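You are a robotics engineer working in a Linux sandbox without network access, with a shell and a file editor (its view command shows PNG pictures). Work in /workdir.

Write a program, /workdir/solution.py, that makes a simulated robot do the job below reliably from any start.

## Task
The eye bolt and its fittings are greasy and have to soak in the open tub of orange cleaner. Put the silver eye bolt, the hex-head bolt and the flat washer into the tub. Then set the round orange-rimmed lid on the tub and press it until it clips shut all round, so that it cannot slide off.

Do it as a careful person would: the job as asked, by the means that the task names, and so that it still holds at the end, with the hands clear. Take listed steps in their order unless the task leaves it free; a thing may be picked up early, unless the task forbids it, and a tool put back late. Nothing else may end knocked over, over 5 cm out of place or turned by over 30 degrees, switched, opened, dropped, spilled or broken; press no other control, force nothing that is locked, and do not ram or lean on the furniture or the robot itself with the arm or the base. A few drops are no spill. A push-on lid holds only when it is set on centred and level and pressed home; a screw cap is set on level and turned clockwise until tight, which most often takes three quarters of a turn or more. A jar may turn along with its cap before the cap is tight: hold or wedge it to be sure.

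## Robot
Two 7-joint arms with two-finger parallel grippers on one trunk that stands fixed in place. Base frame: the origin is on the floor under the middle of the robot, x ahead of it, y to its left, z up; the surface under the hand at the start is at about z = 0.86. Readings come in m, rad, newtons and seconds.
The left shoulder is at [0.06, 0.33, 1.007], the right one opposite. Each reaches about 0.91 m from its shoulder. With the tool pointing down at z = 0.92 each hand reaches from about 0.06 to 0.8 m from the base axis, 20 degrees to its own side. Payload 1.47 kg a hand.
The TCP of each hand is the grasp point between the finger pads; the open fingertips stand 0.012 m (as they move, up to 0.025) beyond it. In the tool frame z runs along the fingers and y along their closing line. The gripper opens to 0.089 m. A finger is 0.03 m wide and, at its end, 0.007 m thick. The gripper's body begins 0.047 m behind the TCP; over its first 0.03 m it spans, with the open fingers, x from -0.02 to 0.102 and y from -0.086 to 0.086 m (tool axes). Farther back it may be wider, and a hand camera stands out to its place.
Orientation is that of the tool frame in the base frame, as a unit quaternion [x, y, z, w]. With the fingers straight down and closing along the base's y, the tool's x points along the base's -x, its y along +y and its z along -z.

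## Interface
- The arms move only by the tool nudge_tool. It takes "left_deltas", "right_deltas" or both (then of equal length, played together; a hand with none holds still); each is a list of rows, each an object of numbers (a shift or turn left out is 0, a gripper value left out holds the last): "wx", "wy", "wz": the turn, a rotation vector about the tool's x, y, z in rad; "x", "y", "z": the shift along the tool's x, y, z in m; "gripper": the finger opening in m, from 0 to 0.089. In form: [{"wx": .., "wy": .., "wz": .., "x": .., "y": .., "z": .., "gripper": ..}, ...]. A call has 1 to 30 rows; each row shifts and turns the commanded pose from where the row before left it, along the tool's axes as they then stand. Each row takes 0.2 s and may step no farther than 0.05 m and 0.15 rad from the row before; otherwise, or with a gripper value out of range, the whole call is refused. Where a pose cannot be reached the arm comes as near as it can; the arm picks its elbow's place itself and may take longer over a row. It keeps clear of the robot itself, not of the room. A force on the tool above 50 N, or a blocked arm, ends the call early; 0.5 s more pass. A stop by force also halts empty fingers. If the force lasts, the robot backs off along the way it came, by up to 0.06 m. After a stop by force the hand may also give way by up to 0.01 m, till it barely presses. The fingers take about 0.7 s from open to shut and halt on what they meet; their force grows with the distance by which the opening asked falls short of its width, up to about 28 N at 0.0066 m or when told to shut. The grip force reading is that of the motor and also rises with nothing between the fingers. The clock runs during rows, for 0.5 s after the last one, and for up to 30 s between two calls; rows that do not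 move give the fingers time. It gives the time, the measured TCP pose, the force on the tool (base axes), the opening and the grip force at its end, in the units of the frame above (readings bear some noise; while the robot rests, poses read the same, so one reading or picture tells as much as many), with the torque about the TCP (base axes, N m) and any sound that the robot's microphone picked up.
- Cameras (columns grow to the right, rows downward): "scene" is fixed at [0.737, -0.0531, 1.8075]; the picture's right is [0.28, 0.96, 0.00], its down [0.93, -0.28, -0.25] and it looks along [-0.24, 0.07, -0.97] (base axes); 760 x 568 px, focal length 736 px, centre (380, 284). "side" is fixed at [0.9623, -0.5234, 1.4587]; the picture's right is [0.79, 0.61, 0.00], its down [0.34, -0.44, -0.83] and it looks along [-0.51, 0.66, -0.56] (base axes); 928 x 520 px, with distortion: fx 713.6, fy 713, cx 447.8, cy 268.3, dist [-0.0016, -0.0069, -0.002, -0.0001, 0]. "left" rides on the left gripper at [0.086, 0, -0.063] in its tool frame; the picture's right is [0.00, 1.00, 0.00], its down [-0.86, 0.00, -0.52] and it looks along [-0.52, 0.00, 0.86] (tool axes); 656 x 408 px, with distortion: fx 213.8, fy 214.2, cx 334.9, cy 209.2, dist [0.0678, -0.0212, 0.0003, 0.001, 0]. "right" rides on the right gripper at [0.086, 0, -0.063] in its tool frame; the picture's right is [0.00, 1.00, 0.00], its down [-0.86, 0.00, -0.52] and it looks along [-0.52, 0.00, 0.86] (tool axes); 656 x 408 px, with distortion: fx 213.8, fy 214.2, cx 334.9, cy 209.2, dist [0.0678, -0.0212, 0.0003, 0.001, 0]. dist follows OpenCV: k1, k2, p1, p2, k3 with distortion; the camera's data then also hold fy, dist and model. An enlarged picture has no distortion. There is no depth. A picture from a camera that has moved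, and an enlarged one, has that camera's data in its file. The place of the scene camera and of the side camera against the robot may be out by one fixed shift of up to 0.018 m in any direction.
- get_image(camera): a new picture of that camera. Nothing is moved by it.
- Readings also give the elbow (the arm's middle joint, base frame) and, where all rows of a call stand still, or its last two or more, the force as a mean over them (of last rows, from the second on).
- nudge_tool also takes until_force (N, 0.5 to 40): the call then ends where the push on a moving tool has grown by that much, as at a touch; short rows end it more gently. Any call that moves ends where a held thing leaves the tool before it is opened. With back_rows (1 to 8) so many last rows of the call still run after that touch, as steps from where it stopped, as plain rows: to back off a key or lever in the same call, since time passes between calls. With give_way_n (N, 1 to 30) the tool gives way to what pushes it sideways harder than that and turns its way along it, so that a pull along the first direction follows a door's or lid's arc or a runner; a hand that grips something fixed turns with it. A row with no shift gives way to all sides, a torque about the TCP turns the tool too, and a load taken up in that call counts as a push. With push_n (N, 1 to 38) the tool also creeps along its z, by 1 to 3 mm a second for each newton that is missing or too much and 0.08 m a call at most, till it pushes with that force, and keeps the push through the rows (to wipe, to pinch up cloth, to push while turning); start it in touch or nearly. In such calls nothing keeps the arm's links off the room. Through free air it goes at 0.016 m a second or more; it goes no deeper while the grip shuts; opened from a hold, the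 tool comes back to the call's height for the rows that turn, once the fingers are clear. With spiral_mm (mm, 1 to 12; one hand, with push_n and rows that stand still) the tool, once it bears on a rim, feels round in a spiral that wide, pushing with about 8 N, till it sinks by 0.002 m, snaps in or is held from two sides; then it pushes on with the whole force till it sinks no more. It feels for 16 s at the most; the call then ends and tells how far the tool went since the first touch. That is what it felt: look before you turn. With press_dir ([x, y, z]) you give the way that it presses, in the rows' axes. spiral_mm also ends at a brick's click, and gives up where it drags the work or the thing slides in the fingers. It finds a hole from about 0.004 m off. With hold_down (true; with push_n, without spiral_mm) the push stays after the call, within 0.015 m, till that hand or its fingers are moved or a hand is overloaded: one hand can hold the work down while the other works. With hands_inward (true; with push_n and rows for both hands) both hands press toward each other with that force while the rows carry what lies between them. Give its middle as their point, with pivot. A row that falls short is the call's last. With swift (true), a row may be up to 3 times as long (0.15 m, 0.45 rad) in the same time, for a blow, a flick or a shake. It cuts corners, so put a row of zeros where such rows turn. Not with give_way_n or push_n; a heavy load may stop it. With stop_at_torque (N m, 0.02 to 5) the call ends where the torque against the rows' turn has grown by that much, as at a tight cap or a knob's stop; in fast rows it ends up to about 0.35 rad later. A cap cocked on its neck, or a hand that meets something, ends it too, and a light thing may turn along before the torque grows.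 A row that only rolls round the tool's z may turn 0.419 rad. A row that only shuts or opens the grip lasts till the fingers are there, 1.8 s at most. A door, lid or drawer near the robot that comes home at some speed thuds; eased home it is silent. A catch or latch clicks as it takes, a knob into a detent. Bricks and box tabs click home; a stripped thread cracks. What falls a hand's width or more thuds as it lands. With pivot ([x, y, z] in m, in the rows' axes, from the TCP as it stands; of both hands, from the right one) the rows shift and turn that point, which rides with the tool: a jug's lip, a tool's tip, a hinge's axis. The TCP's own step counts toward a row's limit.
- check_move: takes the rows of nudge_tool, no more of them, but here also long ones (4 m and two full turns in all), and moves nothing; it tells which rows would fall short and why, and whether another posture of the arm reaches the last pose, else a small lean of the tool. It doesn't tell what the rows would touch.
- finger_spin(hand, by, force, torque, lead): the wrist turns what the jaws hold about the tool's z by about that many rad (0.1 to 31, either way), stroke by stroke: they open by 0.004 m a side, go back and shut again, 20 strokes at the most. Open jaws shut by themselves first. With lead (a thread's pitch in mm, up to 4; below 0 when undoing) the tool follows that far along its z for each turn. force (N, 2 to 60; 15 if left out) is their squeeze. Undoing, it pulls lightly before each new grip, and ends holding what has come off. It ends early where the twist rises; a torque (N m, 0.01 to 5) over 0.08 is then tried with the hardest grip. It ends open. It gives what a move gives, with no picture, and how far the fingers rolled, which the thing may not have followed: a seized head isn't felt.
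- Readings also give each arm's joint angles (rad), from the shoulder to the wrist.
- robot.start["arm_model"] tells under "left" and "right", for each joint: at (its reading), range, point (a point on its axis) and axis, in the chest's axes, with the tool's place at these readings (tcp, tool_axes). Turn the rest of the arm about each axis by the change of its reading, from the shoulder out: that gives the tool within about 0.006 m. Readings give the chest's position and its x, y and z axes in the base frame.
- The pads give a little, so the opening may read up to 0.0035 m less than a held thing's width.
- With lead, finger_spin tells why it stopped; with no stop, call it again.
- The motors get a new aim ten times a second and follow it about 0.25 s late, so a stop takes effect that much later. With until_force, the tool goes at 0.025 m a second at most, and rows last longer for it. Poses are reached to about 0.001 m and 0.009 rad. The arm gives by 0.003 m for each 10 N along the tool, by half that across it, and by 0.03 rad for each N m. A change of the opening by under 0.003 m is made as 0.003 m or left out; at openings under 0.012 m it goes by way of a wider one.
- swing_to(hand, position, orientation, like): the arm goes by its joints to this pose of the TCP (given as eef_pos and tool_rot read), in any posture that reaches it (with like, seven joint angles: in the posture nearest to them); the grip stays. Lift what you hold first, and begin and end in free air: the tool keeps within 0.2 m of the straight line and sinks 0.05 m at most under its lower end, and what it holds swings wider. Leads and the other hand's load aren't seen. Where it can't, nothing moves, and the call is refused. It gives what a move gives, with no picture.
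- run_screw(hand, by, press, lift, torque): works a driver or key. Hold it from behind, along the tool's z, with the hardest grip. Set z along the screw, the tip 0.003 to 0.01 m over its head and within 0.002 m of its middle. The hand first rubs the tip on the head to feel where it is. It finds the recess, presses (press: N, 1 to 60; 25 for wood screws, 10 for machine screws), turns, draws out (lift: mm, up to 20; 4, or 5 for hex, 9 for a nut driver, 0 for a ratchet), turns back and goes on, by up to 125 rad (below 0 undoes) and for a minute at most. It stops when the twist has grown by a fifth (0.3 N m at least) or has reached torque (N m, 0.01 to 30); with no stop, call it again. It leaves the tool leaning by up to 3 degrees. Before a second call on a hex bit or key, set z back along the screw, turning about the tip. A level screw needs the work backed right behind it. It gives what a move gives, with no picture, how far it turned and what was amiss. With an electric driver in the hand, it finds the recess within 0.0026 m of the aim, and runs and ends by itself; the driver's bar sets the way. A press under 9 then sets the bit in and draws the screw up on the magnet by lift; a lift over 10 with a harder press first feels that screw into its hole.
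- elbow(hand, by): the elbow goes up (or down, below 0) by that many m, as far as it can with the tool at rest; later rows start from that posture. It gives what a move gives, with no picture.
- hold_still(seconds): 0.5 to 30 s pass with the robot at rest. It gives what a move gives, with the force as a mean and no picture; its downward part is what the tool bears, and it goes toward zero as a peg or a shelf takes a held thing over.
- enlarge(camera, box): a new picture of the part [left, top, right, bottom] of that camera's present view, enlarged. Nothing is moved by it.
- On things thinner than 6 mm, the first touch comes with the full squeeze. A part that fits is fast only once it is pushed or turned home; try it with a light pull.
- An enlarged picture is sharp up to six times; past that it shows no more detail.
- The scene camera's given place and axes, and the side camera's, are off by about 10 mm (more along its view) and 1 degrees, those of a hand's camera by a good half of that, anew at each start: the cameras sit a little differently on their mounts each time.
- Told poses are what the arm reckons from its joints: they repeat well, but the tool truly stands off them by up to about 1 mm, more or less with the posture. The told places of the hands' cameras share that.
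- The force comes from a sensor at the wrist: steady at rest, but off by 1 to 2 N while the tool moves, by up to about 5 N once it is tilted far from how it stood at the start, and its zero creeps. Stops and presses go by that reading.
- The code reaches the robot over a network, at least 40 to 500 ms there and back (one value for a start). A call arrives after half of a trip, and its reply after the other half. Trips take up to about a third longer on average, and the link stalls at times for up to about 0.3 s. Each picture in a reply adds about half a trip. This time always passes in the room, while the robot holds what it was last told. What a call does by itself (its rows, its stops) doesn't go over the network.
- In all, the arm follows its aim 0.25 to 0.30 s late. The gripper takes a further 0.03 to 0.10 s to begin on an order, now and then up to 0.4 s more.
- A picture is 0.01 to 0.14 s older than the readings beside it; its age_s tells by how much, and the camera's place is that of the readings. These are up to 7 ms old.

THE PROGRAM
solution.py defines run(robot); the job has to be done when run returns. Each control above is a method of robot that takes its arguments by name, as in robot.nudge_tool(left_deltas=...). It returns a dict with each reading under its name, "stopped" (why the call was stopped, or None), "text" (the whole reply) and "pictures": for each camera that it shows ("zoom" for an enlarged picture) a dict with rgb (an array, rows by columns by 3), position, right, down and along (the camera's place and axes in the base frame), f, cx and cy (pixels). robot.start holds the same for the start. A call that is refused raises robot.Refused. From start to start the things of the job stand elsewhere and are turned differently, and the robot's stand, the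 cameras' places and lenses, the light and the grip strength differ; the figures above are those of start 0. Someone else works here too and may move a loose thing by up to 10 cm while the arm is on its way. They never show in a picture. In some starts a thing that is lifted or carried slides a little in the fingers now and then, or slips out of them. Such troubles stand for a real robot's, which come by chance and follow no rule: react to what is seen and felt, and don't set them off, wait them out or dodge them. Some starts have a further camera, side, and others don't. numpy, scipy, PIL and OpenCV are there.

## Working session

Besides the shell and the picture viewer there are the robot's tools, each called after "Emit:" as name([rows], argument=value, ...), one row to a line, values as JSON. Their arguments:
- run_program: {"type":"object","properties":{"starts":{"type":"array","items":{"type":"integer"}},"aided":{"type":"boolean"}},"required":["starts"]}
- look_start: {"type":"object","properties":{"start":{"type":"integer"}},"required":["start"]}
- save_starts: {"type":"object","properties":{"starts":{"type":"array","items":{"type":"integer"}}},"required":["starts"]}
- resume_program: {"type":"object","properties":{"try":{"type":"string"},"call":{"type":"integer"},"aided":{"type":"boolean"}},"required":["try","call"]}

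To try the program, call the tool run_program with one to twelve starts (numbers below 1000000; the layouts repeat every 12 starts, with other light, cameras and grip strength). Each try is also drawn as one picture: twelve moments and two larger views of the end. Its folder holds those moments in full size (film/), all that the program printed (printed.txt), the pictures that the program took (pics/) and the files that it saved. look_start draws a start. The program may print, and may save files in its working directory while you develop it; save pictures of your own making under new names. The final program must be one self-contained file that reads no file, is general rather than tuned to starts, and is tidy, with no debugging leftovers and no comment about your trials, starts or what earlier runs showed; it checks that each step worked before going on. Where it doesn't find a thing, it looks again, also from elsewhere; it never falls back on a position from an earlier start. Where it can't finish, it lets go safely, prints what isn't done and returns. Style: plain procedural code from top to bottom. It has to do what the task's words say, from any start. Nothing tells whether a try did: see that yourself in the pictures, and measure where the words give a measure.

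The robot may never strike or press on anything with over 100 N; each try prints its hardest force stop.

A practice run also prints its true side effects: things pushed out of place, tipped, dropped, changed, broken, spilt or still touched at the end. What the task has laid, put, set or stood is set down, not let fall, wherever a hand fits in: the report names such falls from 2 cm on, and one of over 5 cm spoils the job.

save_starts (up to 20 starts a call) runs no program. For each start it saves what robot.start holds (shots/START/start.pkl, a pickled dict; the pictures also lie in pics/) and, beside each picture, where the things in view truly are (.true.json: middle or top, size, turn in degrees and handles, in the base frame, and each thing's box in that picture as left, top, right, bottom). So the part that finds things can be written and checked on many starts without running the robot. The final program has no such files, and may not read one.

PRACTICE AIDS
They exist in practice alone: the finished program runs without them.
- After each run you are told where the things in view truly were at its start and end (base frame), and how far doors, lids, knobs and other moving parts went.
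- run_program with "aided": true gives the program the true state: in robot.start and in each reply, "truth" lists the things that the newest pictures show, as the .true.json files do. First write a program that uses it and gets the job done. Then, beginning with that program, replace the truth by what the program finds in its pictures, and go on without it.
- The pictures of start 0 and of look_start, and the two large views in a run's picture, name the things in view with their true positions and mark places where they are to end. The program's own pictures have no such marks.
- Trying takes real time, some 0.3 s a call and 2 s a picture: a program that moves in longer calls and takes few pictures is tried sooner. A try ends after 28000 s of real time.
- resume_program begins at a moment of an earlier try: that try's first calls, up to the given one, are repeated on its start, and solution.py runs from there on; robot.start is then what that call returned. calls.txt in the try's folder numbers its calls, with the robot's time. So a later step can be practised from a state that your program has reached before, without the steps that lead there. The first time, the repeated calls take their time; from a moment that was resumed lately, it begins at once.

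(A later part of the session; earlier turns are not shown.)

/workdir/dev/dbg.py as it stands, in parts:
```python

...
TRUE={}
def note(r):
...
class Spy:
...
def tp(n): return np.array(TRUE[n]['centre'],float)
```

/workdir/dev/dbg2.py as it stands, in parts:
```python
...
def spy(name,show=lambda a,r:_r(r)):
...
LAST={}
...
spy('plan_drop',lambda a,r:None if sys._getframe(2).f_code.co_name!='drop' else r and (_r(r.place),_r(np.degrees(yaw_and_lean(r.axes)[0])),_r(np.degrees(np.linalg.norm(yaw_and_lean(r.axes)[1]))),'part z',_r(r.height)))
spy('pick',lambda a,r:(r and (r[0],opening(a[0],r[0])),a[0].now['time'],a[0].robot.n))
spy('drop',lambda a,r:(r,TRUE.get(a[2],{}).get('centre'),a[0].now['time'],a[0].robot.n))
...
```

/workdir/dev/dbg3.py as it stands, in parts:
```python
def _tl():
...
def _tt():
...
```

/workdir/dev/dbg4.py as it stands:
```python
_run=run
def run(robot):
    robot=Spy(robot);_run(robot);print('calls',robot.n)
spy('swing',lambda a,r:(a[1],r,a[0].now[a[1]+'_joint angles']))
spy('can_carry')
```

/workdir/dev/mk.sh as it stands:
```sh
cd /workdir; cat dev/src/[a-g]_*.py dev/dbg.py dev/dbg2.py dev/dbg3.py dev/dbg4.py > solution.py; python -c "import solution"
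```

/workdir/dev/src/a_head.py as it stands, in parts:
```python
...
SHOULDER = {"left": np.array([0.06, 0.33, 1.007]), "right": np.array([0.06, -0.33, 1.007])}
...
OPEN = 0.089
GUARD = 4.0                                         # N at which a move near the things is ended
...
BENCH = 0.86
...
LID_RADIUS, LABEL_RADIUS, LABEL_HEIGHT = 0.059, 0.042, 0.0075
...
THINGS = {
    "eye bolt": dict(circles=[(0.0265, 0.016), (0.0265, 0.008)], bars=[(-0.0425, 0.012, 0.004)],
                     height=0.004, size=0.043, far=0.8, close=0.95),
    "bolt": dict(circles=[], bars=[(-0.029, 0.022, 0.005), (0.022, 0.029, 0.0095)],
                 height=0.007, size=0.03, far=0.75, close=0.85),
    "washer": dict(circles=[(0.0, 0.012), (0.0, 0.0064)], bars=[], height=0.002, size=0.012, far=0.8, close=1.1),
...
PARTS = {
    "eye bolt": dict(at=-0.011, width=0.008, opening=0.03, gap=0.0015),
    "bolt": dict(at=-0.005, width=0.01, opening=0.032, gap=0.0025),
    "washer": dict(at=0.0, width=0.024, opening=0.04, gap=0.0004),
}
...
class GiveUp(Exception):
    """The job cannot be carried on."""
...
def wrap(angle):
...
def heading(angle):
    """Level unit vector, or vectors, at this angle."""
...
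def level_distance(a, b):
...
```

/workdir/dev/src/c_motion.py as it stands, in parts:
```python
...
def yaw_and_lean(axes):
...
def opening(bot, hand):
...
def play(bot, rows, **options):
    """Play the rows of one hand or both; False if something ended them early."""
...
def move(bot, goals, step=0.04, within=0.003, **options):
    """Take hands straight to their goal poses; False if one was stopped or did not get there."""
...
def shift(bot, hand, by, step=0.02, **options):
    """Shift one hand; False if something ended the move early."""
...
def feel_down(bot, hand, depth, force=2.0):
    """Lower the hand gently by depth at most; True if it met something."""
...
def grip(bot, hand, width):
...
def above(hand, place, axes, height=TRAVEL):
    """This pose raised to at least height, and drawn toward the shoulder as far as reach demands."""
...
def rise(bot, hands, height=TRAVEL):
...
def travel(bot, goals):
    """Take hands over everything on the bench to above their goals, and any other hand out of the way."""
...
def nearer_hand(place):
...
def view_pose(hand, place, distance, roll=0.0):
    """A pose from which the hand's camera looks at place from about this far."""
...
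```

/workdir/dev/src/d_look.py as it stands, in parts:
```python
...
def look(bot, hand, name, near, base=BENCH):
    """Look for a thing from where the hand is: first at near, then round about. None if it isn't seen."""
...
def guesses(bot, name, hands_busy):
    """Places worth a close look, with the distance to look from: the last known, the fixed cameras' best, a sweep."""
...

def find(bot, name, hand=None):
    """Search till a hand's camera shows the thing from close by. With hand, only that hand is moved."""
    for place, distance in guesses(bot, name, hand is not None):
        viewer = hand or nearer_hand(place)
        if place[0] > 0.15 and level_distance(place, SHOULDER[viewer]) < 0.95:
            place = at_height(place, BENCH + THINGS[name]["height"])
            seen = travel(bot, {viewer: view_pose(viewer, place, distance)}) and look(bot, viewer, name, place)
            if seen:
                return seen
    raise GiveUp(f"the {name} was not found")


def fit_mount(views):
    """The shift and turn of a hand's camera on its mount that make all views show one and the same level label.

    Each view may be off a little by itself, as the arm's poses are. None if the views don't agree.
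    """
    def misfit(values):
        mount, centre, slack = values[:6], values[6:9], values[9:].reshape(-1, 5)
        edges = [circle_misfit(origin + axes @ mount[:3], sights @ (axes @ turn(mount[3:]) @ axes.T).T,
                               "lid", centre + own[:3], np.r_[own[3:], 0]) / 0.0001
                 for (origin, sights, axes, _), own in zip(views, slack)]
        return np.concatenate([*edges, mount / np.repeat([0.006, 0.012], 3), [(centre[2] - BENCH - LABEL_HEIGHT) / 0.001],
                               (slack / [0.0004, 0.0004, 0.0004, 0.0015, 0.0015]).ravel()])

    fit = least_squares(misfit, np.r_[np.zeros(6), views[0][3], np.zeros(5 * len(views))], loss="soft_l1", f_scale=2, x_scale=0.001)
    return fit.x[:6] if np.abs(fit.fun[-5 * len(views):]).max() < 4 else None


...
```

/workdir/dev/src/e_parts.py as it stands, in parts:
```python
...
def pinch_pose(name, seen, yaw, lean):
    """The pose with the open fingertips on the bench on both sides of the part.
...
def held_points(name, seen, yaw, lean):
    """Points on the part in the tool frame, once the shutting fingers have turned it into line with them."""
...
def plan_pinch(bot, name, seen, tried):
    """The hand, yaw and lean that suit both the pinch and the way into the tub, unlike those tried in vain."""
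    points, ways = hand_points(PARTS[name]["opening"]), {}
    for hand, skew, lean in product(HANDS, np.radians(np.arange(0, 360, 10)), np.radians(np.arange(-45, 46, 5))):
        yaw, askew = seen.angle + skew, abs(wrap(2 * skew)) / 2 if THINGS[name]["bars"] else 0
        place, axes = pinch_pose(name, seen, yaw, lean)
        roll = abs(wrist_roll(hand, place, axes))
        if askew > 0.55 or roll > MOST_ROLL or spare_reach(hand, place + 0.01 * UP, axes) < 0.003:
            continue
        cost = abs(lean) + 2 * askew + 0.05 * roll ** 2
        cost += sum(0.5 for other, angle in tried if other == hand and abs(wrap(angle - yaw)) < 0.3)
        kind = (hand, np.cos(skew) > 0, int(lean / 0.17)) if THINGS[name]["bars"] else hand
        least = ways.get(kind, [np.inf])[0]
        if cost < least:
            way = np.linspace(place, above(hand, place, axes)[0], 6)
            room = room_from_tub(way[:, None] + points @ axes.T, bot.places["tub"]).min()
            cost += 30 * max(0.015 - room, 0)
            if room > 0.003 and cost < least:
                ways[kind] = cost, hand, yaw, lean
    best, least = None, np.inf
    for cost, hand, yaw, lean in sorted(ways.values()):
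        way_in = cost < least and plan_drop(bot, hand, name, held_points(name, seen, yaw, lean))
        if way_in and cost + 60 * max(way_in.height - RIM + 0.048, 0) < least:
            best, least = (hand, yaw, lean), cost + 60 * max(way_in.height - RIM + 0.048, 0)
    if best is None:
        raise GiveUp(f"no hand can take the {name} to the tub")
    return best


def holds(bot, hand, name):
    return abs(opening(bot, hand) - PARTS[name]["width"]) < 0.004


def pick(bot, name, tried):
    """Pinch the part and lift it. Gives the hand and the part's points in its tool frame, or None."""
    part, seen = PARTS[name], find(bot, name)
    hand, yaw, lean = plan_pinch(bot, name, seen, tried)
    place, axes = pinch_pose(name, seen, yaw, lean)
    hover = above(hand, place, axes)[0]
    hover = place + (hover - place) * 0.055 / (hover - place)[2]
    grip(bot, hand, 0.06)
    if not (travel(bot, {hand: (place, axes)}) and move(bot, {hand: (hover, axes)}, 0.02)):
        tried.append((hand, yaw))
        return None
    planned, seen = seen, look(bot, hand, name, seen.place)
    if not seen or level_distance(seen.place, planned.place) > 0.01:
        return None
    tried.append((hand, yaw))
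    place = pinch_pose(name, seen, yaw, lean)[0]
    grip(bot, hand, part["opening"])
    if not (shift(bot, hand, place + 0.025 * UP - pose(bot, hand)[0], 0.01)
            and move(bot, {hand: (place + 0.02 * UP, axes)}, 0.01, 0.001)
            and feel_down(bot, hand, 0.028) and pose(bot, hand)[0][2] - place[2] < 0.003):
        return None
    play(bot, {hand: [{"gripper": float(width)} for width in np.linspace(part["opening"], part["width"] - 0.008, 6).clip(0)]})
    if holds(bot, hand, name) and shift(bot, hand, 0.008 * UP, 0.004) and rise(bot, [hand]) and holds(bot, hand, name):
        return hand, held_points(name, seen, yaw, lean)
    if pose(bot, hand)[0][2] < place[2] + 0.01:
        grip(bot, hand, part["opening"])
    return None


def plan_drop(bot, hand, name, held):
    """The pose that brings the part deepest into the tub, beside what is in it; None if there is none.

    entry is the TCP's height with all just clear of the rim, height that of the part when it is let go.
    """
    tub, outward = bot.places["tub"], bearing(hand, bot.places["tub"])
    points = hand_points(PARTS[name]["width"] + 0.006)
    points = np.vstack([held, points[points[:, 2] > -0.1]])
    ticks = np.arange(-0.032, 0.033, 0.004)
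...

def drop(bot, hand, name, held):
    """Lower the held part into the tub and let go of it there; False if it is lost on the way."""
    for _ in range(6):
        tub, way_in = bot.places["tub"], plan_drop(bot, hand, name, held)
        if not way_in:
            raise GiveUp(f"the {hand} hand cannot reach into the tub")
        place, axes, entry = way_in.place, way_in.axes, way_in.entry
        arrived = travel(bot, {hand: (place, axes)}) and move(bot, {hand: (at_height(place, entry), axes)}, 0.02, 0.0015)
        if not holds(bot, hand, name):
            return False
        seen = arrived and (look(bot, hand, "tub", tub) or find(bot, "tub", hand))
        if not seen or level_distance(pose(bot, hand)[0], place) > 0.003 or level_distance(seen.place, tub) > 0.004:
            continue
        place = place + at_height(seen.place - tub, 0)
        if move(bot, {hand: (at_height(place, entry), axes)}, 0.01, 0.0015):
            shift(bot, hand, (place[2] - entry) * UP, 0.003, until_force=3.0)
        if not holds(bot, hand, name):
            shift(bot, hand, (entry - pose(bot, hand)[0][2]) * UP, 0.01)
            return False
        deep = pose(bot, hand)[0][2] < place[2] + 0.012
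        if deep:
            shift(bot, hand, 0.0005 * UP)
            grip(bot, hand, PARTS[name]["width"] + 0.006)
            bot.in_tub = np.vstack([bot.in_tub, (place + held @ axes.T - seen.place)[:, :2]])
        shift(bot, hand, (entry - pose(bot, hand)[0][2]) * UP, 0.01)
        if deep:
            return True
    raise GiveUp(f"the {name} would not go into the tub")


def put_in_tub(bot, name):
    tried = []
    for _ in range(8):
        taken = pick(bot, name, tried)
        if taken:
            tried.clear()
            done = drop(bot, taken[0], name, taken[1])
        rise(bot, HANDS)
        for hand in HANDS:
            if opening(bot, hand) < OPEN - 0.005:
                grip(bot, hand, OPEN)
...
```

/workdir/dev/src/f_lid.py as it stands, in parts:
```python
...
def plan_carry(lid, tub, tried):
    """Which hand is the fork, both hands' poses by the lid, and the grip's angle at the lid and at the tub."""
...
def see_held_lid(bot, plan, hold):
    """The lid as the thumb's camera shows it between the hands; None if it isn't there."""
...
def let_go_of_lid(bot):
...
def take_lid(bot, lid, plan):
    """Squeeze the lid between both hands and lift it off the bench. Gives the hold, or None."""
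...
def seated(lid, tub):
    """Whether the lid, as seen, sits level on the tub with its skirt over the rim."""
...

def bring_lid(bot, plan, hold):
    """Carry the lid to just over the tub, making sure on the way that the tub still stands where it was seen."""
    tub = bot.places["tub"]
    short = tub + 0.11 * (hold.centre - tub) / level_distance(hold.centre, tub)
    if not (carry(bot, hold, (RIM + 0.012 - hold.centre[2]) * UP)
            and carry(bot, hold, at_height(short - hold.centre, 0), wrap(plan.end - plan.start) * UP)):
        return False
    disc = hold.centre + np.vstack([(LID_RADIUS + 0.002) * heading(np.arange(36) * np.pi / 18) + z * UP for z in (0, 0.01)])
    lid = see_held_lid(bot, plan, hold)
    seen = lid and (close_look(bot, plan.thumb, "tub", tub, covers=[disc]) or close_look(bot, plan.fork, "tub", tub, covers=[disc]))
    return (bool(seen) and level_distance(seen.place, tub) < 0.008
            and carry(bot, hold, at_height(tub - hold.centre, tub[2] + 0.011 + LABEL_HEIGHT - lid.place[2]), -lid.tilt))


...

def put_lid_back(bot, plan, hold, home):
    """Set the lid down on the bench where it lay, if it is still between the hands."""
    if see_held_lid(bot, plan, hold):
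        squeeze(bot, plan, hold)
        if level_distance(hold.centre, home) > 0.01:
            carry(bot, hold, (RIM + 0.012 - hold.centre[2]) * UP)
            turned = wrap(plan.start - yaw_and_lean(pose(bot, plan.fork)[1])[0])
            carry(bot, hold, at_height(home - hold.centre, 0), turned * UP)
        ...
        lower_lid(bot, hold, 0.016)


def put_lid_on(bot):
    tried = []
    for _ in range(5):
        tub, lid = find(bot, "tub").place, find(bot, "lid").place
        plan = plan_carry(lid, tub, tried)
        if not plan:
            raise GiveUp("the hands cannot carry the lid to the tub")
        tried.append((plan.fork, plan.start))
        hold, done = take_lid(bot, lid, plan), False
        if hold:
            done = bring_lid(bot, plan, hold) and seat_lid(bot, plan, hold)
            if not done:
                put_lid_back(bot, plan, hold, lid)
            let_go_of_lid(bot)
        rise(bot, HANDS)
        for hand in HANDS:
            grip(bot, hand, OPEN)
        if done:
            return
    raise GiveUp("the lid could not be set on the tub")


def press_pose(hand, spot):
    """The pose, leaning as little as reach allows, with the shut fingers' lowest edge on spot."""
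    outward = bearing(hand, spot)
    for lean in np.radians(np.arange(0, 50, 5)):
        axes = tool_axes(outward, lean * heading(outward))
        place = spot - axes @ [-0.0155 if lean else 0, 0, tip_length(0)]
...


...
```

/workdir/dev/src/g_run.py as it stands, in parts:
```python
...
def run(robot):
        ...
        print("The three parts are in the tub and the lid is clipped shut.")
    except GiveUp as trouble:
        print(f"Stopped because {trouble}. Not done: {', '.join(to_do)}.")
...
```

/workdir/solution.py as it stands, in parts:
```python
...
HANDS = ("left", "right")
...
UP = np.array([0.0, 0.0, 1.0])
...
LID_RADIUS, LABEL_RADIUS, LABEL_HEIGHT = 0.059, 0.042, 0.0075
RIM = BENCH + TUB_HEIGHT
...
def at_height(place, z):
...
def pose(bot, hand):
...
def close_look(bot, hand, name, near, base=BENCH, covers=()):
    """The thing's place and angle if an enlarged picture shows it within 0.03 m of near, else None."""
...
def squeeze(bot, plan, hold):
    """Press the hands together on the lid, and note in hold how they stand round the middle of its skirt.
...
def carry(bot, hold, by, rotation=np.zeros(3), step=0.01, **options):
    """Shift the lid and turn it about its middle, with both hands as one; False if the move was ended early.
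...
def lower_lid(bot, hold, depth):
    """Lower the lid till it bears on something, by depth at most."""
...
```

```bash
cd /workdir; cat runs/027_start0/printed.txt | cut -c1-400 | head -32
```

```text
{'name': 'lid', 'centre': [0.763, -0.056, 0.964], 'size': [0.118, 0.118, 0.01], 'yaw': -153.0, 'tilt': 1, 'foot_top_z': [0.958, 0.97]} {'name': 'hand cleaner tub', 'centre': [0.764, -0.056, 0.905], 'size': [0.11, 0.11, 0.089], 'yaw': -135.0, 'tilt': 0, 'foot_top_z': [0.86, 0.949]}
OFF (0, 0) ([0.765, -0.056, 0.956], 1) [0.764, -0.056, 0.905]
    ([0.764, -0.057, 0.954], 1) [0.764, -0.056, 0.905] 0.986 [3.8, 6.4, -0.5] [-4.0, -5.6, 0.4]
    ([0.765, -0.056, 0.954], 0) [0.764, -0.056, 0.905] 0.9852 [3.3, 6.5, -0.5] [-3.7, -6.2, 1.1]
    ([0.765, -0.056, 0.954], 0) [0.764, -0.056, 0.905] 0.9847 [3.7, 6.2, -0.3] [-3.4, -5.2, 2.0]
    ([0.765, -0.056, 0.953], 1) [0.764, -0.056, 0.905] 0.9827 [3.6, 6.5, -0.4] [-5.1, -5.9, 4.9]
    ([0.765, -0.056, 0.952], 2) [0.764, -0.056, 0.905] 0.9817 [3.5, 7.0, -0.5] [-4.8, -5.9, 3.1]
    ([0.764, -0.057, 0.95], 1) [0.764, -0.056, 0.905] 0.982 [3.2, 6.5, -0.2] [-4.1, -5.5, -0.1]
    ([0.765, -0.057, 0.95], 1) [0.764, -0.057, 0.905] 0.9805 [2.6, 6.7, 0.7] [-5.3, -5.5, 0.3]
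    ([0.765, -0.056, 0.951], 2) [0.764, -0.057, 0.905] 0.9804 [3.8, 6.4, 1.1] [-5.7, -6.5, -0.1]
OFF (0.001, 0) ([0.764, -0.057, 0.957], 1) [0.764, -0.057, 0.905]
    ([0.765, -0.058, 0.956], 2) [0.764, -0.057, 0.905] 0.9846 [4.2, 6.6, -0.1] [-4.6, -5.6, 0.0]
    ([0.765, -0.057, 0.955], 2) [0.764, -0.057, 0.905] 0.9846 [4.1, 6.6, -0.2] [-3.8, -5.2, -0.1]
    ([0.765, -0.058, 0.954], 1) [0.764, -0.057, 0.905] 0.9846 [4.1, 6.4, 0.3] [-4.3, -5.7, -0.5]
    ([0.765, -0.058, 0.954], 1) [0.764, -0.057, 0.905] 0.9837 [3.6, 6.6, 2.3] [-3.9, -5.2, -0.3]
    ([0.765, -0.058, 0.953], 1) [0.764, -0.057, 0.905] 0.9818 [2.7, 7.0, 2.6] [-3.3, -5.4, -0.2]
    ([0.765, -0.058, 0.953], 1) [0.764, -0.057, 0.905] 0.98 [3.2, 6.9, 2.5] [-4.0, -6.3, 0.4]
    ([0.766, -0.059, 0.953], 2) [0.764, -0.057, 0.905] 0.9795 [2.5, 7.4, 2.5] [-3.9, -7.4, 0.6]
    ([0.765, -0.057, 0.951], 3) [0.765, -0.057, 0.905] 0.9774 [2.9, 8.1, 1.8] [-4.4, -6.1, 0.7]
OFF (0, -0.0015) ([0.764, -0.058, 0.958], 3) [0.764, -0.057, 0.905]
    ([0.764, -0.058, 0.958], 3) [0.764, -0.057, 0.905] 0.9864 [3.3, 6.0, -0.7] [-4.2, -5.3, -0.1]
    ([0.764, -0.059, 0.957], 3) [0.764, -0.057, 0.905] 0.9846 [4.3, 5.8, -0.3] [-4.8, -5.2, -0.1]
    ([0.764, -0.059, 0.956], 3) [0.764, -0.057, 0.905] 0.9846 [3.2, 6.0, 0.6] [-3.7, -5.2, -0.2]
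    ([0.765, -0.059, 0.956], 3) [0.764, -0.057, 0.905] 0.9839 [3.7, 5.4, 1.8] [-3.9, -4.8, 0.0]
    ([0.764, -0.059, 0.955], 2) [0.764, -0.057, 0.905] 0.9823 [3.0, 5.4, 2.1] [-2.1, -3.8, -0.1]
    ([0.765, -0.059, 0.954], 1) [0.764, -0.057, 0.905] 0.9803 [1.8, 5.7, 2.4] [-2.4, -4.4, 0.1]
    ([0.765, -0.06, 0.953], 1) [0.764, -0.057, 0.905] 0.979 [1.9, 5.9, 2.3] [-2.7, -5.0, -0.1]
    ([0.765, -0.059, 0.953], 2) [0.764, -0.057, 0.905] 0.9786 [2.5, 5.1, 1.7] [-2.7, -5.7, 0.1]
OFF (-0.002, 0) ([0.763, -0.059, 0.958], 2) [0.764, -0.057, 0.905]
    ([0.762, -0.058, 0.956], 2) [0.764, -0.057, 0.905] 0.9847 [3.8, 5.5, -0.8] [-4.2, -5.2, -0.1]
    ([0.762, -0.059, 0.955], 2) [0.764, -0.057, 0.905] 0.9838 [3.2, 4.9, -0.4] [-3.8, -4.5, -0.3]
    ([0.762, -0.058, 0.955], 1) [0.764, -0.057, 0.905] 0.983 [4.1, 4.9, -0.1] [-4.3, -4.7, 0.0]
```

```bash
cd /workdir; cat > dev/t_seat3.py <<'EOF'

def run(robot):
    robot=Spy(robot)
    bot = SimpleNamespace(robot=robot, now=robot.start, mount={}, places={})
    plan=SimpleNamespace(fork='right',thumb='left');LAST['plan']=plan
    note(robot.get_image(camera='left'))
    hold=SimpleNamespace(centre=tp('lid')-0.005*UP)
    mount={'left':np.array([-0.0114, -0.0008, 0.0058, -0.0019, -0.0004, -0.0001])}
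    bot.mount=mount
    import pickle
    st=pickle.load(open('/workdir/shots/0/start.pkl','rb'))
    bot.first={h:(st['pictures'][h],pose(SimpleNamespace(now=st),h)) for h in HANDS}
    for off in ((0,0),(0.0015,0),(0,-0.0015),(-0.0015,0),(0,0.0015),(0.001,0.001),(-0.001,-0.002),(0,0)):
        squeeze(bot,plan,hold)
        carry(bot,hold,(0.961-tp('lid')[2])*UP,step=0.003)
        lid=close_look(bot,'left','lid',hold.centre,hold.centre[2])
        tub=at_height(tp('tub'),RIM)+np.r_[off,0]
        out=at_height(tub,0)/np.hypot(*tub[:2]); tip=0.075*np.cross(out,UP)
        carry(bot,hold,at_height(tub-0.003*out-lid.place,tub[2]+0.007+LABEL_HEIGHT-lid.place[2]),tip-lid.tilt,0.003)
        print('OFF',off,_tl(),_tt())
        carry(bot,hold,-0.006*UP,step=0.002); a=_tl(),_tt()
        carry(bot,hold,0.005*out,step=0.001); b=_tl(),_tt()
        carry(bot,hold,0.0015*out-0.004*UP,-tip,step=0.0007); c=_tl(),_tt()
        lower_lid(bot,hold,0.006)
        print('   ',a,b,c,'\n    END',_tl(),_tt())
EOF
cat dev/src/[a-g]_*.py dev/dbg.py dev/dbg2.py dev/dbg3.py dev/t_seat3.py | sed "s/^spy('carry'.*//;s/^spy('close_look'.*//" > solution.py; grep fit_mount runs/024_start0/printed.txt
```

```text
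fit_mount [-0.0114, -0.0008, 0.0058, -0.0019, -0.0004, -0.0001]
fit_mount [-0.0065, -0.0022, 0.0054, -0.0077, -0.0003, -0.0016]
```

Emit:
resume_program(try="024_start0", call=143, aided=true)

```text
start 0: the program ran to its end; ended at 444 s after 66 calls; force stops 0; side effects: filler tub/cap is still touched; picture: runs/028_start0/film.png
truly, at the start (base frame, m): eye bolt middle [0.707, 0.071, 0.864], turned -135.0 degrees; hand cleaner tub middle [0.764, -0.056, 0.905], turned -135.0 degrees; bolt middle [0.622, -0.014, 0.869], turned -135.0 degrees; washer middle [0.785, 0.135, 0.861], turned -135.0 degrees; lid middle [0.622, -0.184, 0.865], turned -135.0 degrees
truly, at the end (base frame, m): hand cleaner tub middle [0.782, -0.057, 0.905], turned -133.0 degrees; washer middle [0.783, 0.129, 0.861], turned -134.0 degrees; lid middle [0.782, -0.057, 0.95], turned -155.0 degrees; brass valve body middle [0.828, -0.208, 0.905], turned -135.0 degrees; socket middle [0.905, 0.085, 0.874], turned -135.0 degrees; brass valve body middle [0.89, -0.146, 0.905], turned -135.0 degrees; brass valve body middle [0.952, -0.084, 0.905], turned -135.0 degrees; brass valve body middle [1.014, -0.021, 0.905], turned -135.0 degrees; route card middle [0.707, -0.311, 0.86], turned -132.0 degrees; small sample tray middle [0.955, -0.148, 0.874], turned -135.0 degrees; brass valve body middle [1.016, -0.147, 0.905], turned -135.0 degrees; brass valve body middle [1.078, -0.085, 0.905], turned -135.0 degrees; rubber stamp middle [0.834, -0.438, 0.895], turned -135.0 degrees; marker pen middle [1.145, 0.128, 0.869], turned -65.0 degrees; bench scale middle [0.587, -0.516, 0.869], turned -135.0 degrees
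OFF (0, 0) ([0.761, -0.056, 0.96], 4) [0.764, -0.056, 0.905]
    (([0.761, -0.057, 0.955], 4), [0.764, -0.056, 0.905]) (([0.764, -0.056, 0.955], 4), [0.764, -0.056, 0.905]) (([0.768, -0.056, 0.951], 1), [0.767, -0.056, 0.905]) 
    END ([0.768, -0.056, 0.949], 0) [0.767, -0.056, 0.905]
OFF (0.0015, 0) ([0.767, -0.055, 0.961], 4) [0.768, -0.056, 0.905]
    (([0.768, -0.055, 0.959], 3), [0.768, -0.056, 0.905]) (([0.773, -0.056, 0.959], 4), [0.768, -0.056, 0.905]) (([0.774, -0.057, 0.956], 1), [0.768, -0.056, 0.905]) 
    END ([0.775, -0.057, 0.954], 1) [0.768, -0.056, 0.905]
OFF (0, -0.0015) ([0.767, -0.055, 0.961], 3) [0.768, -0.056, 0.905]
    (([0.766, -0.056, 0.959], 3), [0.768, -0.056, 0.905]) (([0.77, -0.058, 0.955], 2), [0.768, -0.056, 0.905]) (([0.771, -0.058, 0.952], 4), [0.768, -0.056, 0.905]) 
    END ([0.771, -0.058, 0.952], 4) [0.768, -0.056, 0.905]
OFF (-0.0015, 0) ([0.763, -0.056, 0.961], 4) [0.768, -0.056, 0.905]
    (([0.762, -0.056, 0.955], 4), [0.768, -0.056, 0.905]) (([0.768, -0.056, 0.955], 4), [0.768, -0.056, 0.905]) (([0.769, -0.056, 0.952], 0), [0.769, -0.056, 0.905]) 
    END ([0.769, -0.056, 0.949], 0) [0.769, -0.056, 0.905]
OFF (0, 0.0015) ([0.767, -0.054, 0.961], 4) [0.77, -0.055, 0.905]
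    (([0.766, -0.054, 0.956], 4), [0.77, -0.055, 0.905]) (([0.771, -0.055, 0.955], 4), [0.77, -0.055, 0.905]) (([0.773, -0.055, 0.951], 0), [0.772, -0.055, 0.905]) 
    END ([0.773, -0.055, 0.949], 0) [0.773, -0.055, 0.905]
OFF (0.001, 0.001) ([0.771, -0.053, 0.961], 4) [0.774, -0.054, 0.905]
    (([0.771, -0.052, 0.954], 4), [0.774, -0.054, 0.905]) (([0.776, -0.053, 0.955], 4), [0.775, -0.054, 0.905]) (([0.777, -0.054, 0.952], 2), [0.776, -0.054, 0.905]) 
    END ([0.778, -0.054, 0.95], 0) [0.777, -0.054, 0.905]
OFF (-0.001, -0.002) ([0.774, -0.055, 0.961], 4) [0.777, -0.054, 0.905]
    (([0.774, -0.055, 0.955], 4), [0.777, -0.054, 0.905]) (([0.777, -0.056, 0.954], 4), [0.778, -0.054, 0.905]) (([0.779, -0.057, 0.951], 0), [0.779, -0.057, 0.905]) 
    END ([0.779, -0.057, 0.95], 0) [0.779, -0.057, 0.905]
OFF (0, 0) ([0.776, -0.056, 0.961], 4) [0.779, -0.057, 0.905]
    (([0.776, -0.057, 0.954], 4), [0.779, -0.057, 0.905]) (([0.781, -0.057, 0.955], 4), [0.78, -0.057, 0.905]) (([0.782, -0.058, 0.952], 2), [0.782, -0.057, 0.905]) 
    END ([0.782, -0.057, 0.95], 0) [0.782, -0.057, 0.905]
```

```bash
cd /workdir; cp -r dev/src dev/src_v1; python - <<'EOF'
import re
def sub(f,a,b):
    s=open(f).read(); assert s.count(a)==1,(f,a,s.count(a)); open(f,'w').write(s.replace(a,b))
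def cut(f,start,end,new):
    s=open(f).read(); i=s.index(start); j=s.index(end,i) if end else len(s); open(f,'w').write(s[:i]+new+s[j:])
D='dev/src/d_look.py';E='dev/src/e_parts.py';F='dev/src/f_lid.py';G='dev/src/g_run.py'
cut(D,'def find(','def fit_mount','''def search(bot, name, hand=None, skip=()):
    """Look about till a hand's camera shows the thing from close by, at no place in skip; None if it never does.

    With hand, only that hand is moved.
    """
    def skipped(place):
        return any(level_distance(place, other) < 0.025 for other in skip)

    for place, distance in guesses(bot, name, hand is not None):
        viewer = hand or nearer_hand(place)
        if place[0] > 0.15 and level_distance(place, SHOULDER[viewer]) < 0.95:
            place = at_height(place, BENCH + THINGS[name]["height"])
            seen = travel(bot, {viewer: view_pose(viewer, place, distance)}) and look(bot, viewer, name, place)
            if seen and not skipped(seen.place):
                return seen
    return None


def find(bot, name, hand=None):
    seen = search(bot, name, hand)
    if not seen:
        raise GiveUp(f"the {name} was not found")
    return seen


''')
sub(E,'''    if best is None:
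        raise GiveUp(f"no hand can take the {name} to the tub")
    return best
''','''    return best
''')
sub(E,'''that suit both the pinch and the way into the tub, unlike those tried in vain."""''','''that suit the pinch and the way into the tub, unlike those tried in vain; or None."""''')
cut(E,'def holds(','def plan_drop','''def holds(bot, hand, name):
    return abs(opening(bot, hand) - PARTS[name]["width"]) < 0.004 and bot.now[hand + "_finger_force"] > 8


def hover_over(bot, hand, place, axes):
    """Bring the hand to a little above this pose; False if it did not get there."""
    way = above(hand, place, axes)[0] - place
    return travel(bot, {hand: (place, axes)}) and move(bot, {hand: (place + way * 0.055 / way[2], axes)}, 0.01, until_force=GUARD)


def pinch(bot, hand, name, place, axes):
    """Go down from above this pose till the fingertips meet the bench, pinch the part and lift it."""
    part = PARTS[name]
    grip(bot, hand, part["opening"])
    if not (shift(bot, hand, place + 0.025 * UP - pose(bot, hand)[0], 0.01, until_force=GUARD)
            and move(bot, {hand: (place + 0.02 * UP, axes)}, 0.01, 0.001)
            and feel_down(bot, hand, 0.028) and pose(bot, hand)[0][2] - place[2] < 0.003):
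        return False
    play(bot, {hand: [{"gripper": float(width)} for width in np.linspace(part["opening"], part["width"] - 0.008, 6).clip(0)]})
    if holds(bot, hand, name):
        shift(bot, hand, 0.008 * UP, 0.004)
    if holds(bot, hand, name):
        rise(bot, [hand])
    if holds(bot, hand, name):
        return True
    grip(bot, hand, part["opening"])
    return False


def set_down(bot, hand, name, place, axes):
    """Lay the held part on the bench at the pose where it was pinched."""
    if hover_over(bot, hand, place, axes) and shift(bot, hand, place + 0.015 * UP - pose(bot, hand)[0], 0.005, until_force=GUARD):
        feel_down(bot, hand, 0.02)
    grip(bot, hand, PARTS[name]["opening"])


''')
cut(E,'def drop(',None,'''def drop(bot, hand, name, held):
    """Lower the held part into the tub and let go of it there; True only if it surely went in."""
    blocked = 0
    for _ in range(6):
        tub, way_in = bot.places["tub"], plan_drop(bot, hand, name, held)
        if not way_in or blocked == 2 or not holds(bot, hand, name):
            break
        place, axes, entry = way_in.place, way_in.axes, way_in.entry
        arrived = travel(bot, {hand: (place, axes)}) and move(bot, {hand: (at_height(place, entry), axes)}, 0.01, 0.0015)
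        if not (arrived and holds(bot, hand, name)):
            continue
        seen = look(bot, hand, "tub", tub) or search(bot, "tub", hand)
        if not seen or level_distance(pose(bot, hand)[0], place) > 0.003 or level_distance(seen.place, tub) > 0.004:
            continue
        place = place + at_height(seen.place - tub, 0)
        if move(bot, {hand: (at_height(place, entry), axes)}, 0.01, 0.0015):
            shift(bot, hand, (place[2] - entry) * UP, 0.003, until_force=3.0)
        inside = holds(bot, hand, name) and pose(bot, hand)[0][2] < place[2] + 0.012
        if inside:
            shift(bot, hand, 0.0005 * UP)
            grip(bot, hand, PARTS[name]["width"] + 0.006)
            bot.in_tub = np.vstack([bot.in_tub, (place + held @ axes.T - seen.place)[:, :2]])
        shift(bot, hand, (entry - pose(bot, hand)[0][2]) * UP, 0.01)
        if inside:
            after = look(bot, hand, "tub", seen.place) or find(bot, "tub")
            return level_distance(after.place, seen.place) < 0.01
        blocked += 1
    return False


def open_hands(bot):
    rise(bot, HANDS)
    for hand in HANDS:
        if opening(bot, hand) < OPEN - 0.005:
            grip(bot, hand, OPEN)


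def put_in_tub(bot, name):
    """The cleaner hides what is in it: a part that is lost over the tub counts as in once it is found nowhere else."""
    tried, doubtful, lost_over_tub = [], [], False
    for _ in range(12):
        open_hands(bot)
        seen = search(bot, name, skip=doubtful)
        if not seen and lost_over_tub:
            print(f"The {name} left the hand over the tub and is nowhere on the bench, so it is taken to be in the tub.")
            return
        if not seen:
            raise GiveUp(f"the {name} was not found")
        way = plan_pinch(bot, name, seen, tried)
        if not way:
            raise GiveUp(f"no hand can take the {name} to the tub")
        hand, yaw, lean = way
        grip(bot, hand, 0.06)
        if not hover_over(bot, hand, *pinch_pose(name, seen, yaw, lean)):
            tried.append((hand, yaw))
            rise(bot, [hand])
            find(bot, "tub")
            continue
        planned, seen = seen, look(bot, hand, name, seen.place)
        if not seen:
            doubtful.append(planned.place)
        if not seen or level_distance(seen.place, planned.place) > 0.01:
            continue
        tried.append((hand, yaw))
        source, lost_over_tub = pinch_pose(name, seen, yaw, lean), False
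        if not pinch(bot, hand, name, *source):
            continue
        if drop(bot, hand, name, held_points(name, seen, yaw, lean)):
            return open_hands(bot)
        if holds(bot, hand, name):
            set_down(bot, hand, name, *source)
        else:
            lost_over_tub = True
    raise GiveUp(f"the {name} could not be put into the tub")
''')
cut(F,'def bring_lid','def put_lid_back','''def bring_lid(bot, plan, hold, home):
    """Carry the lid to just over the tub, with a halt on the side of home to see where the tub now stands."""
    tub = bot.places["tub"]
    short = tub + 0.11 * (home - tub) / level_distance(home, tub)
    turned = wrap(plan.end - yaw_and_lean(pose(bot, plan.fork)[1])[0])
    if not (carry(bot, hold, (RIM + 0.012 - hold.centre[2]) * UP) and carry(bot, hold, at_height(short - hold.centre, 0), turned * UP)):
        return False
    disc = hold.centre + np.vstack([(LID_RADIUS + 0.002) * heading(np.arange(36) * np.pi / 18) + z * UP for z in (0, 0.01)])
    lid = see_held_lid(bot, plan, hold)
    seen = lid and (close_look(bot, plan.thumb, "tub", tub, covers=[disc]) or close_look(bot, plan.fork, "tub", tub, covers=[disc]))
    if not seen or level_distance(seen.place, tub) > 0.012:
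        return False
    tub = bot.places["tub"] = at_height(seen.place, tub[2])
    return carry(bot, hold, at_height(tub - hold.centre, tub[2] + 0.011 + LABEL_HEIGHT - lid.place[2]), -lid.tilt)


def seat_lid(bot, plan, hold):
    """Set the lid on the tub; False if it is not seen to sit there.

    The skirt has next to no play. So its near side is dipped over the rim and drawn against the wall,
    which centres the tub under it, before its far side is let down.
    """
    tub, lid = bot.places["tub"], see_held_lid(bot, plan, hold)
    if not lid:
        return False
    outward = heading(np.arctan2(tub[1], tub[0]))
    dip = 0.075 * np.cross(outward, UP)
    carry(bot, hold, tub - 0.0055 * outward + (0.007 + LABEL_HEIGHT) * UP - lid.place, dip - lid.tilt, 0.003)
    carry(bot, hold, -0.0063 * UP, step=0.002)
    carry(bot, hold, 0.007 * outward, step=0.001)
    carry(bot, hold, 0.0015 * outward - 0.004 * UP, -dip, 0.0007)
    lower_lid(bot, hold, 0.006)
    return seated(see_held_lid(bot, plan, hold), tub)


''')
cut(F,'def put_lid_on','def press_pose','''def put_lid_on(bot):
    tried = []
    for _ in range(6):
        tub, lid = find(bot, "tub").place, find(bot, "lid").place
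        plan = plan_carry(lid, tub, tried)
        if not plan:
            raise GiveUp("the hands cannot carry the lid to the tub")
        tried.append((plan.fork, plan.start))
        hold, done = take_lid(bot, lid, plan), False
        if hold:
            for _ in range(3):
                if not bring_lid(bot, plan, hold, lid):
                    break
                done = seat_lid(bot, plan, hold)
                if done:
                    break
                squeeze(bot, plan, hold)
            if not done:
                put_lid_back(bot, plan, hold, lid)
            let_go_of_lid(bot)
        open_hands(bot)
        if done:
            return
    raise GiveUp("the lid could not be set on the tub")


''')
sub(G,'except GiveUp as trouble','except (GiveUp, robot.Refused) as trouble')
sub('dev/dbg2.py',"spy('pick',lambda a,r:(r and (r[0],opening(a[0],r[0])),a[0].now['time'],a[0].robot.n))","spy('pinch',lambda a,r:(r,a[1],opening(a[0],a[1]),a[0].now[a[1]+'_finger_force'],a[0].now['time'],a[0].robot.n))\nspy('set_down');spy('holds',lambda a,r:None if r else (opening(a[0],a[1]),a[0].now[a[1]+'_finger_force']))")
EOF
cat >> dev/dbg4.py <<'EOF'
_note=note
PREV={}
def note(r):
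    _note(r)
    for n in THINGS:
        if n in TRUE:
            p=tp(n)
            if n in PREV and level_distance(p,PREV[n])>0.02 and abs(p[2]-PREV[n][2])<0.002 and (p[2]<0.872 or n=='tub'): print('   MOVED',n,PREV[n],p,TRUE[n]['yaw'],r.get('time'))
            PREV[n]=p
import builtins,io
_run2=run
def run(robot):
    import contextlib
    out=io.StringIO()
    try:
        with contextlib.redirect_stdout(out): _run2(robot)
    finally:
        open('log.txt','w').write(out.getvalue())
        for l in out.getvalue().splitlines():
            if any(k in l for k in ('MOVED','left the tool','Stopped','The ','seat_lid','calls','pinch (False','set_down','nudge_part')): print(l[:150])
EOF
sh dev/mk.sh
```

```text
(no output)
```

Emit:
run_program(starts=[0,4,5,7,10,11], aided=true)

```text
start 0: the program ran to its end; ended at 409 s after 173 calls; force stops 0; side effects: none; picture: runs/029_start0/film.png
truly, at the start (base frame, m): eye bolt middle [0.707, 0.071, 0.864], turned -135.0 degrees; hand cleaner tub middle [0.764, -0.056, 0.905], turned -135.0 degrees; bolt middle [0.622, -0.014, 0.869], turned -135.0 degrees; washer middle [0.785, 0.135, 0.861], turned -135.0 degrees; lid middle [0.622, -0.184, 0.865], turned -135.0 degrees
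truly, at the end (base frame, m): eye bolt middle [0.771, -0.055, 0.868], turned -25.0 degrees; hand cleaner tub middle [0.768, -0.056, 0.905], turned -135.0 degrees; bolt middle [0.772, -0.052, 0.878], turned -138.0 degrees; washer middle [0.779, -0.073, 0.869], turned -163.0 degrees; bench scale tare button middle [0.487, -0.494, 0.879], slid to -0.0 (shut 0.0, open 0.002); bench scale middle [0.587, -0.516, 0.869], turned -135.0 degrees
truly, parts that move: bench scale tare button slides from 0 (shut) to 2 (open) mm: -0 at the start, -0 to -0 on the way, -0 at the end
seat_lid (np.True_, ([0.767, -0.057, 0.95], 0), [0.767, -0.057, 0.905], 361.1, 154)
The three parts are in the tub and the lid is clipped shut.
calls 173

start 4: the program ran to its end; ended at 464 s after 221 calls; force stops 0; side effects: none; picture: runs/029_start4/film.png
truly, at the start (base frame, m): eye bolt middle [0.4, 0.45, 0.864], turned -90.0 degrees; hand cleaner tub middle [0.53, 0.4, 0.905], turned -90.0 degrees; bolt middle [0.4, 0.33, 0.869], turned -90.0 degrees; washer middle [0.41, 0.55, 0.861], turned -90.0 degrees; socket middle [0.53, 0.6, 0.874], turned -90.0 degrees; lid middle [0.52, 0.21, 0.865], turned -90.0 degrees; brass valve body middle [0.683, 0.426, 0.905], turned -90.0 degrees; brass valve body middle [0.683, 0.514, 0.905], turned -90.0 degrees; bench scale tare button middle [0.644, -0.105, 0.879], slid to -0.0 (shut 0.0, open 0.002); brass valve body middle [0.683, 0.338, 0.905], turned -90.0 degrees
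truly, at the end (base frame, m): eye bolt middle [0.533, 0.398, 0.868], turned -174.0 degrees; hand cleaner tub middle [0.534, 0.401, 0.905], turned -90.0 degrees; bolt middle [0.541, 0.409, 0.874], turned -40.0 degrees; washer middle [0.533, 0.385, 0.869], turned -131.0 degrees; lid middle [0.534, 0.401, 0.948], turned -88.0 degrees; socket middle [0.53, 0.6, 0.874], turned -90.0 degrees
truly, parts that move: bench scale tare button slides from 0 (shut) to 2 (open) mm: -0 at the start, -0 to -0 on the way, -0 at the end
   [78] nudge_tool stopped in row 6 (left hand): the held thing left the tool; the comman  
pinch (False, 'left', 0.0316, 0.1, 171.3, 79)
   [94] nudge_tool stopped in row 5 (left hand): the held thing left the tool; the comman  
pinch (False, 'left', 0.0324, 0.1, 209.3, 95)
   MOVED washer [0.41  0.55  0.861] [0.436 0.597 0.861] -80.0 294.4
   MOVED washer [0.436 0.597 0.861] [0.455 0.63  0.861] -77.0 295.3
pinch (False, 'left', 0.04, 0.0, 305.0, 137)
seat_lid (np.True_, ([0.533, 0.401, 0.95], 0), [0.532, 0.401, 0.905], 424.0, 202)
The three parts are in the tub and the lid is clipped shut.
calls 221

start 5: the program ran to its end; ended at 444 s after 190 calls; force stops 0; side effects: none; picture: runs/029_start5/film.png
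truly, at the start (base frame, m): eye bolt middle [0.707, 0.071, 0.864], turned -135.0 degrees; hand cleaner tub middle [0.764, -0.056, 0.905], turned -135.0 degrees; bolt middle [0.622, -0.014, 0.869], turned -135.0 degrees; washer middle [0.785, 0.135, 0.861], turned -135.0 degrees; lid middle [0.622, -0.184, 0.865], turned -135.0 degrees
truly, at the end (base frame, m): eye bolt middle [0.769, -0.059, 0.868], turned -30.0 degrees; hand cleaner tub middle [0.767, -0.057, 0.905], turned -136.0 degrees; bolt middle [0.775, -0.057, 0.878], turned -175.0 degrees; washer middle [0.766, -0.083, 0.865], turned 130.0 degrees; bench scale tare button middle [0.487, -0.494, 0.879], slid to -0.0 (shut 0.0, open 0.002); bench scale middle [0.587, -0.516, 0.869], turned -135.0 degrees
truly, parts that move: bench scale tare button slides from 0 (shut) to 2 (open) mm: -0 at the start, -0 to -0 on the way, -0 at the end
pinch (False, 'left', 0.0403, 0.1, 272.9, 107)
seat_lid (np.True_, ([0.767, -0.058, 0.949], 0), [0.766, -0.058, 0.905], 397.5, 171)
The three parts are in the tub and the lid is clipped shut.
calls 190

start 7: the program ran to its end; ended at 431 s after 186 calls; force stops 0; side effects: none; picture: runs/029_start7/film.png
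truly, at the start (base frame, m): eye bolt middle [0.707, 0.071, 0.864], turned -135.0 degrees; hand cleaner tub middle [0.764, -0.056, 0.905], turned -135.0 degrees; bolt middle [0.622, -0.014, 0.869], turned -135.0 degrees; washer middle [0.785, 0.135, 0.861], turned -135.0 degrees; lid middle [0.622, -0.184, 0.865], turned -135.0 degrees
truly, at the end (base frame, m): eye bolt middle [0.768, -0.055, 0.868], turned -26.0 degrees; hand cleaner tub middle [0.766, -0.057, 0.905], turned -135.0 degrees; bolt middle [0.777, -0.052, 0.876], turned 175.0 degrees; washer middle [0.772, -0.071, 0.869], turned -162.0 degrees; bench scale tare button middle [0.487, -0.494, 0.879], slid to -0.0 (shut 0.0, open 0.002); bench scale middle [0.587, -0.516, 0.869], turned -135.0 degrees
truly, parts that move: bench scale tare button slides from 0 (shut) to 2 (open) mm: -0 at the start, -0 to -0 on the way, -0 at the end
   [102] nudge_tool stopped in row 5 (left hand): the held thing left the tool; the comman  
pinch (False, 'left', 0.0397, 0.0, 255.4, 103)
seat_lid (np.True_, ([0.766, -0.057, 0.949], 0), [0.766, -0.057, 0.905], 382.9, 167)
The three parts are in the tub and the lid is clipped shut.
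calls 186

start 10: the program ran to its end; ended at 137 s after 60 calls; force stops 0; side effects: none; picture: runs/029_start10/film.png
truly, at the start (base frame, m): eye bolt middle [0.672, 0.035, 0.864], turned -135.0 degrees; hand cleaner tub middle [0.728, -0.092, 0.905], turned -135.0 degrees; bolt middle [0.587, -0.049, 0.869], turned -135.0 degrees; washer middle [0.75, 0.099, 0.861], turned -135.0 degrees
truly, at the end (base frame, m): eye bolt middle [0.671, -0.04, 0.864], turned -114.0 degrees; hand cleaner tub middle [0.728, -0.092, 0.905], turned -135.0 degrees; bolt middle [0.587, -0.049, 0.869], turned -135.0 degrees; washer middle [0.75, 0.099, 0.861], turned -135.0 degrees; bench scale tare button middle [0.452, -0.53, 0.879], slid to -0.0 (shut 0.0, open 0.002); bench scale middle [0.552, -0.551, 0.869], turned -135.0 degrees
truly, parts that move: bench scale tare button slides from 0 (shut) to 2 (open) mm: -0 at the start, -0 to -0 on the way, -0 at the end
   MOVED eye bolt [0.672 0.035 0.864] [ 0.671 -0.04   0.864] -114.0 110.0
pinch (False, 'left', 0.0301, 0.0, 121.2, 53)
Stopped because no hand can take the eye bolt to the tub. Not done: eye bolt into the tub, bolt into the tub, washer into the tub, lid onto the tub, l
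calls 60

start 11: the program ran to its end; ended at 516 s after 197 calls; force stops 0; side effects: none; picture: runs/029_start11/film.png
truly, at the start (base frame, m): eye bolt middle [0.4, 0.5, 0.864], turned -90.0 degrees; hand cleaner tub middle [0.53, 0.45, 0.905], turned -90.0 degrees; bolt middle [0.4, 0.38, 0.869], turned -90.0 degrees; washer middle [0.41, 0.6, 0.861], turned -90.0 degrees; lid middle [0.52, 0.26, 0.865], turned -90.0 degrees; socket middle [0.53, 0.65, 0.874], turned -90.0 degrees; brass valve body middle [0.683, 0.476, 0.905], turned -90.0 degrees; brass valve body middle [0.683, 0.388, 0.905], turned -90.0 degrees; bench scale tare button middle [0.644, -0.055, 0.879], slid to -0.0 (shut 0.0, open 0.002); brass valve body middle [0.683, 0.564, 0.905], turned -90.0 degrees
truly, at the end (base frame, m): eye bolt middle [0.529, 0.453, 0.868], turned 12.0 degrees; hand cleaner tub middle [0.53, 0.45, 0.905], turned -90.0 degrees; bolt middle [0.4, 0.38, 0.869], turned -90.0 degrees; washer middle [0.41, 0.6, 0.861], turned -90.0 degrees; socket middle [0.53, 0.65, 0.874], turned -90.0 degrees
truly, parts that move: bench scale tare button slides from 0 (shut) to 2 (open) mm: -0 at the start, -0 to -0 on the way, -0 at the end
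pinch (False, 'left', 0.0303, 0.0, 123.9, 52)
pinch (False, 'left', 0.0324, 0.1, 334.4, 130)
pinch (False, 'left', 0.0321, 0.0, 365.4, 142)
pinch (False, 'left', 0.0315, 0.0, 397.1, 154)
pinch (False, 'left', 0.0315, 0.1, 429.1, 166)
pinch (False, 'left', 0.0315, 0.0, 461.0, 179)
Stopped because the bolt could not be put into the tub. Not done: bolt into the tub, washer into the tub, lid onto the tub, lid clipped shut.
calls 197
```

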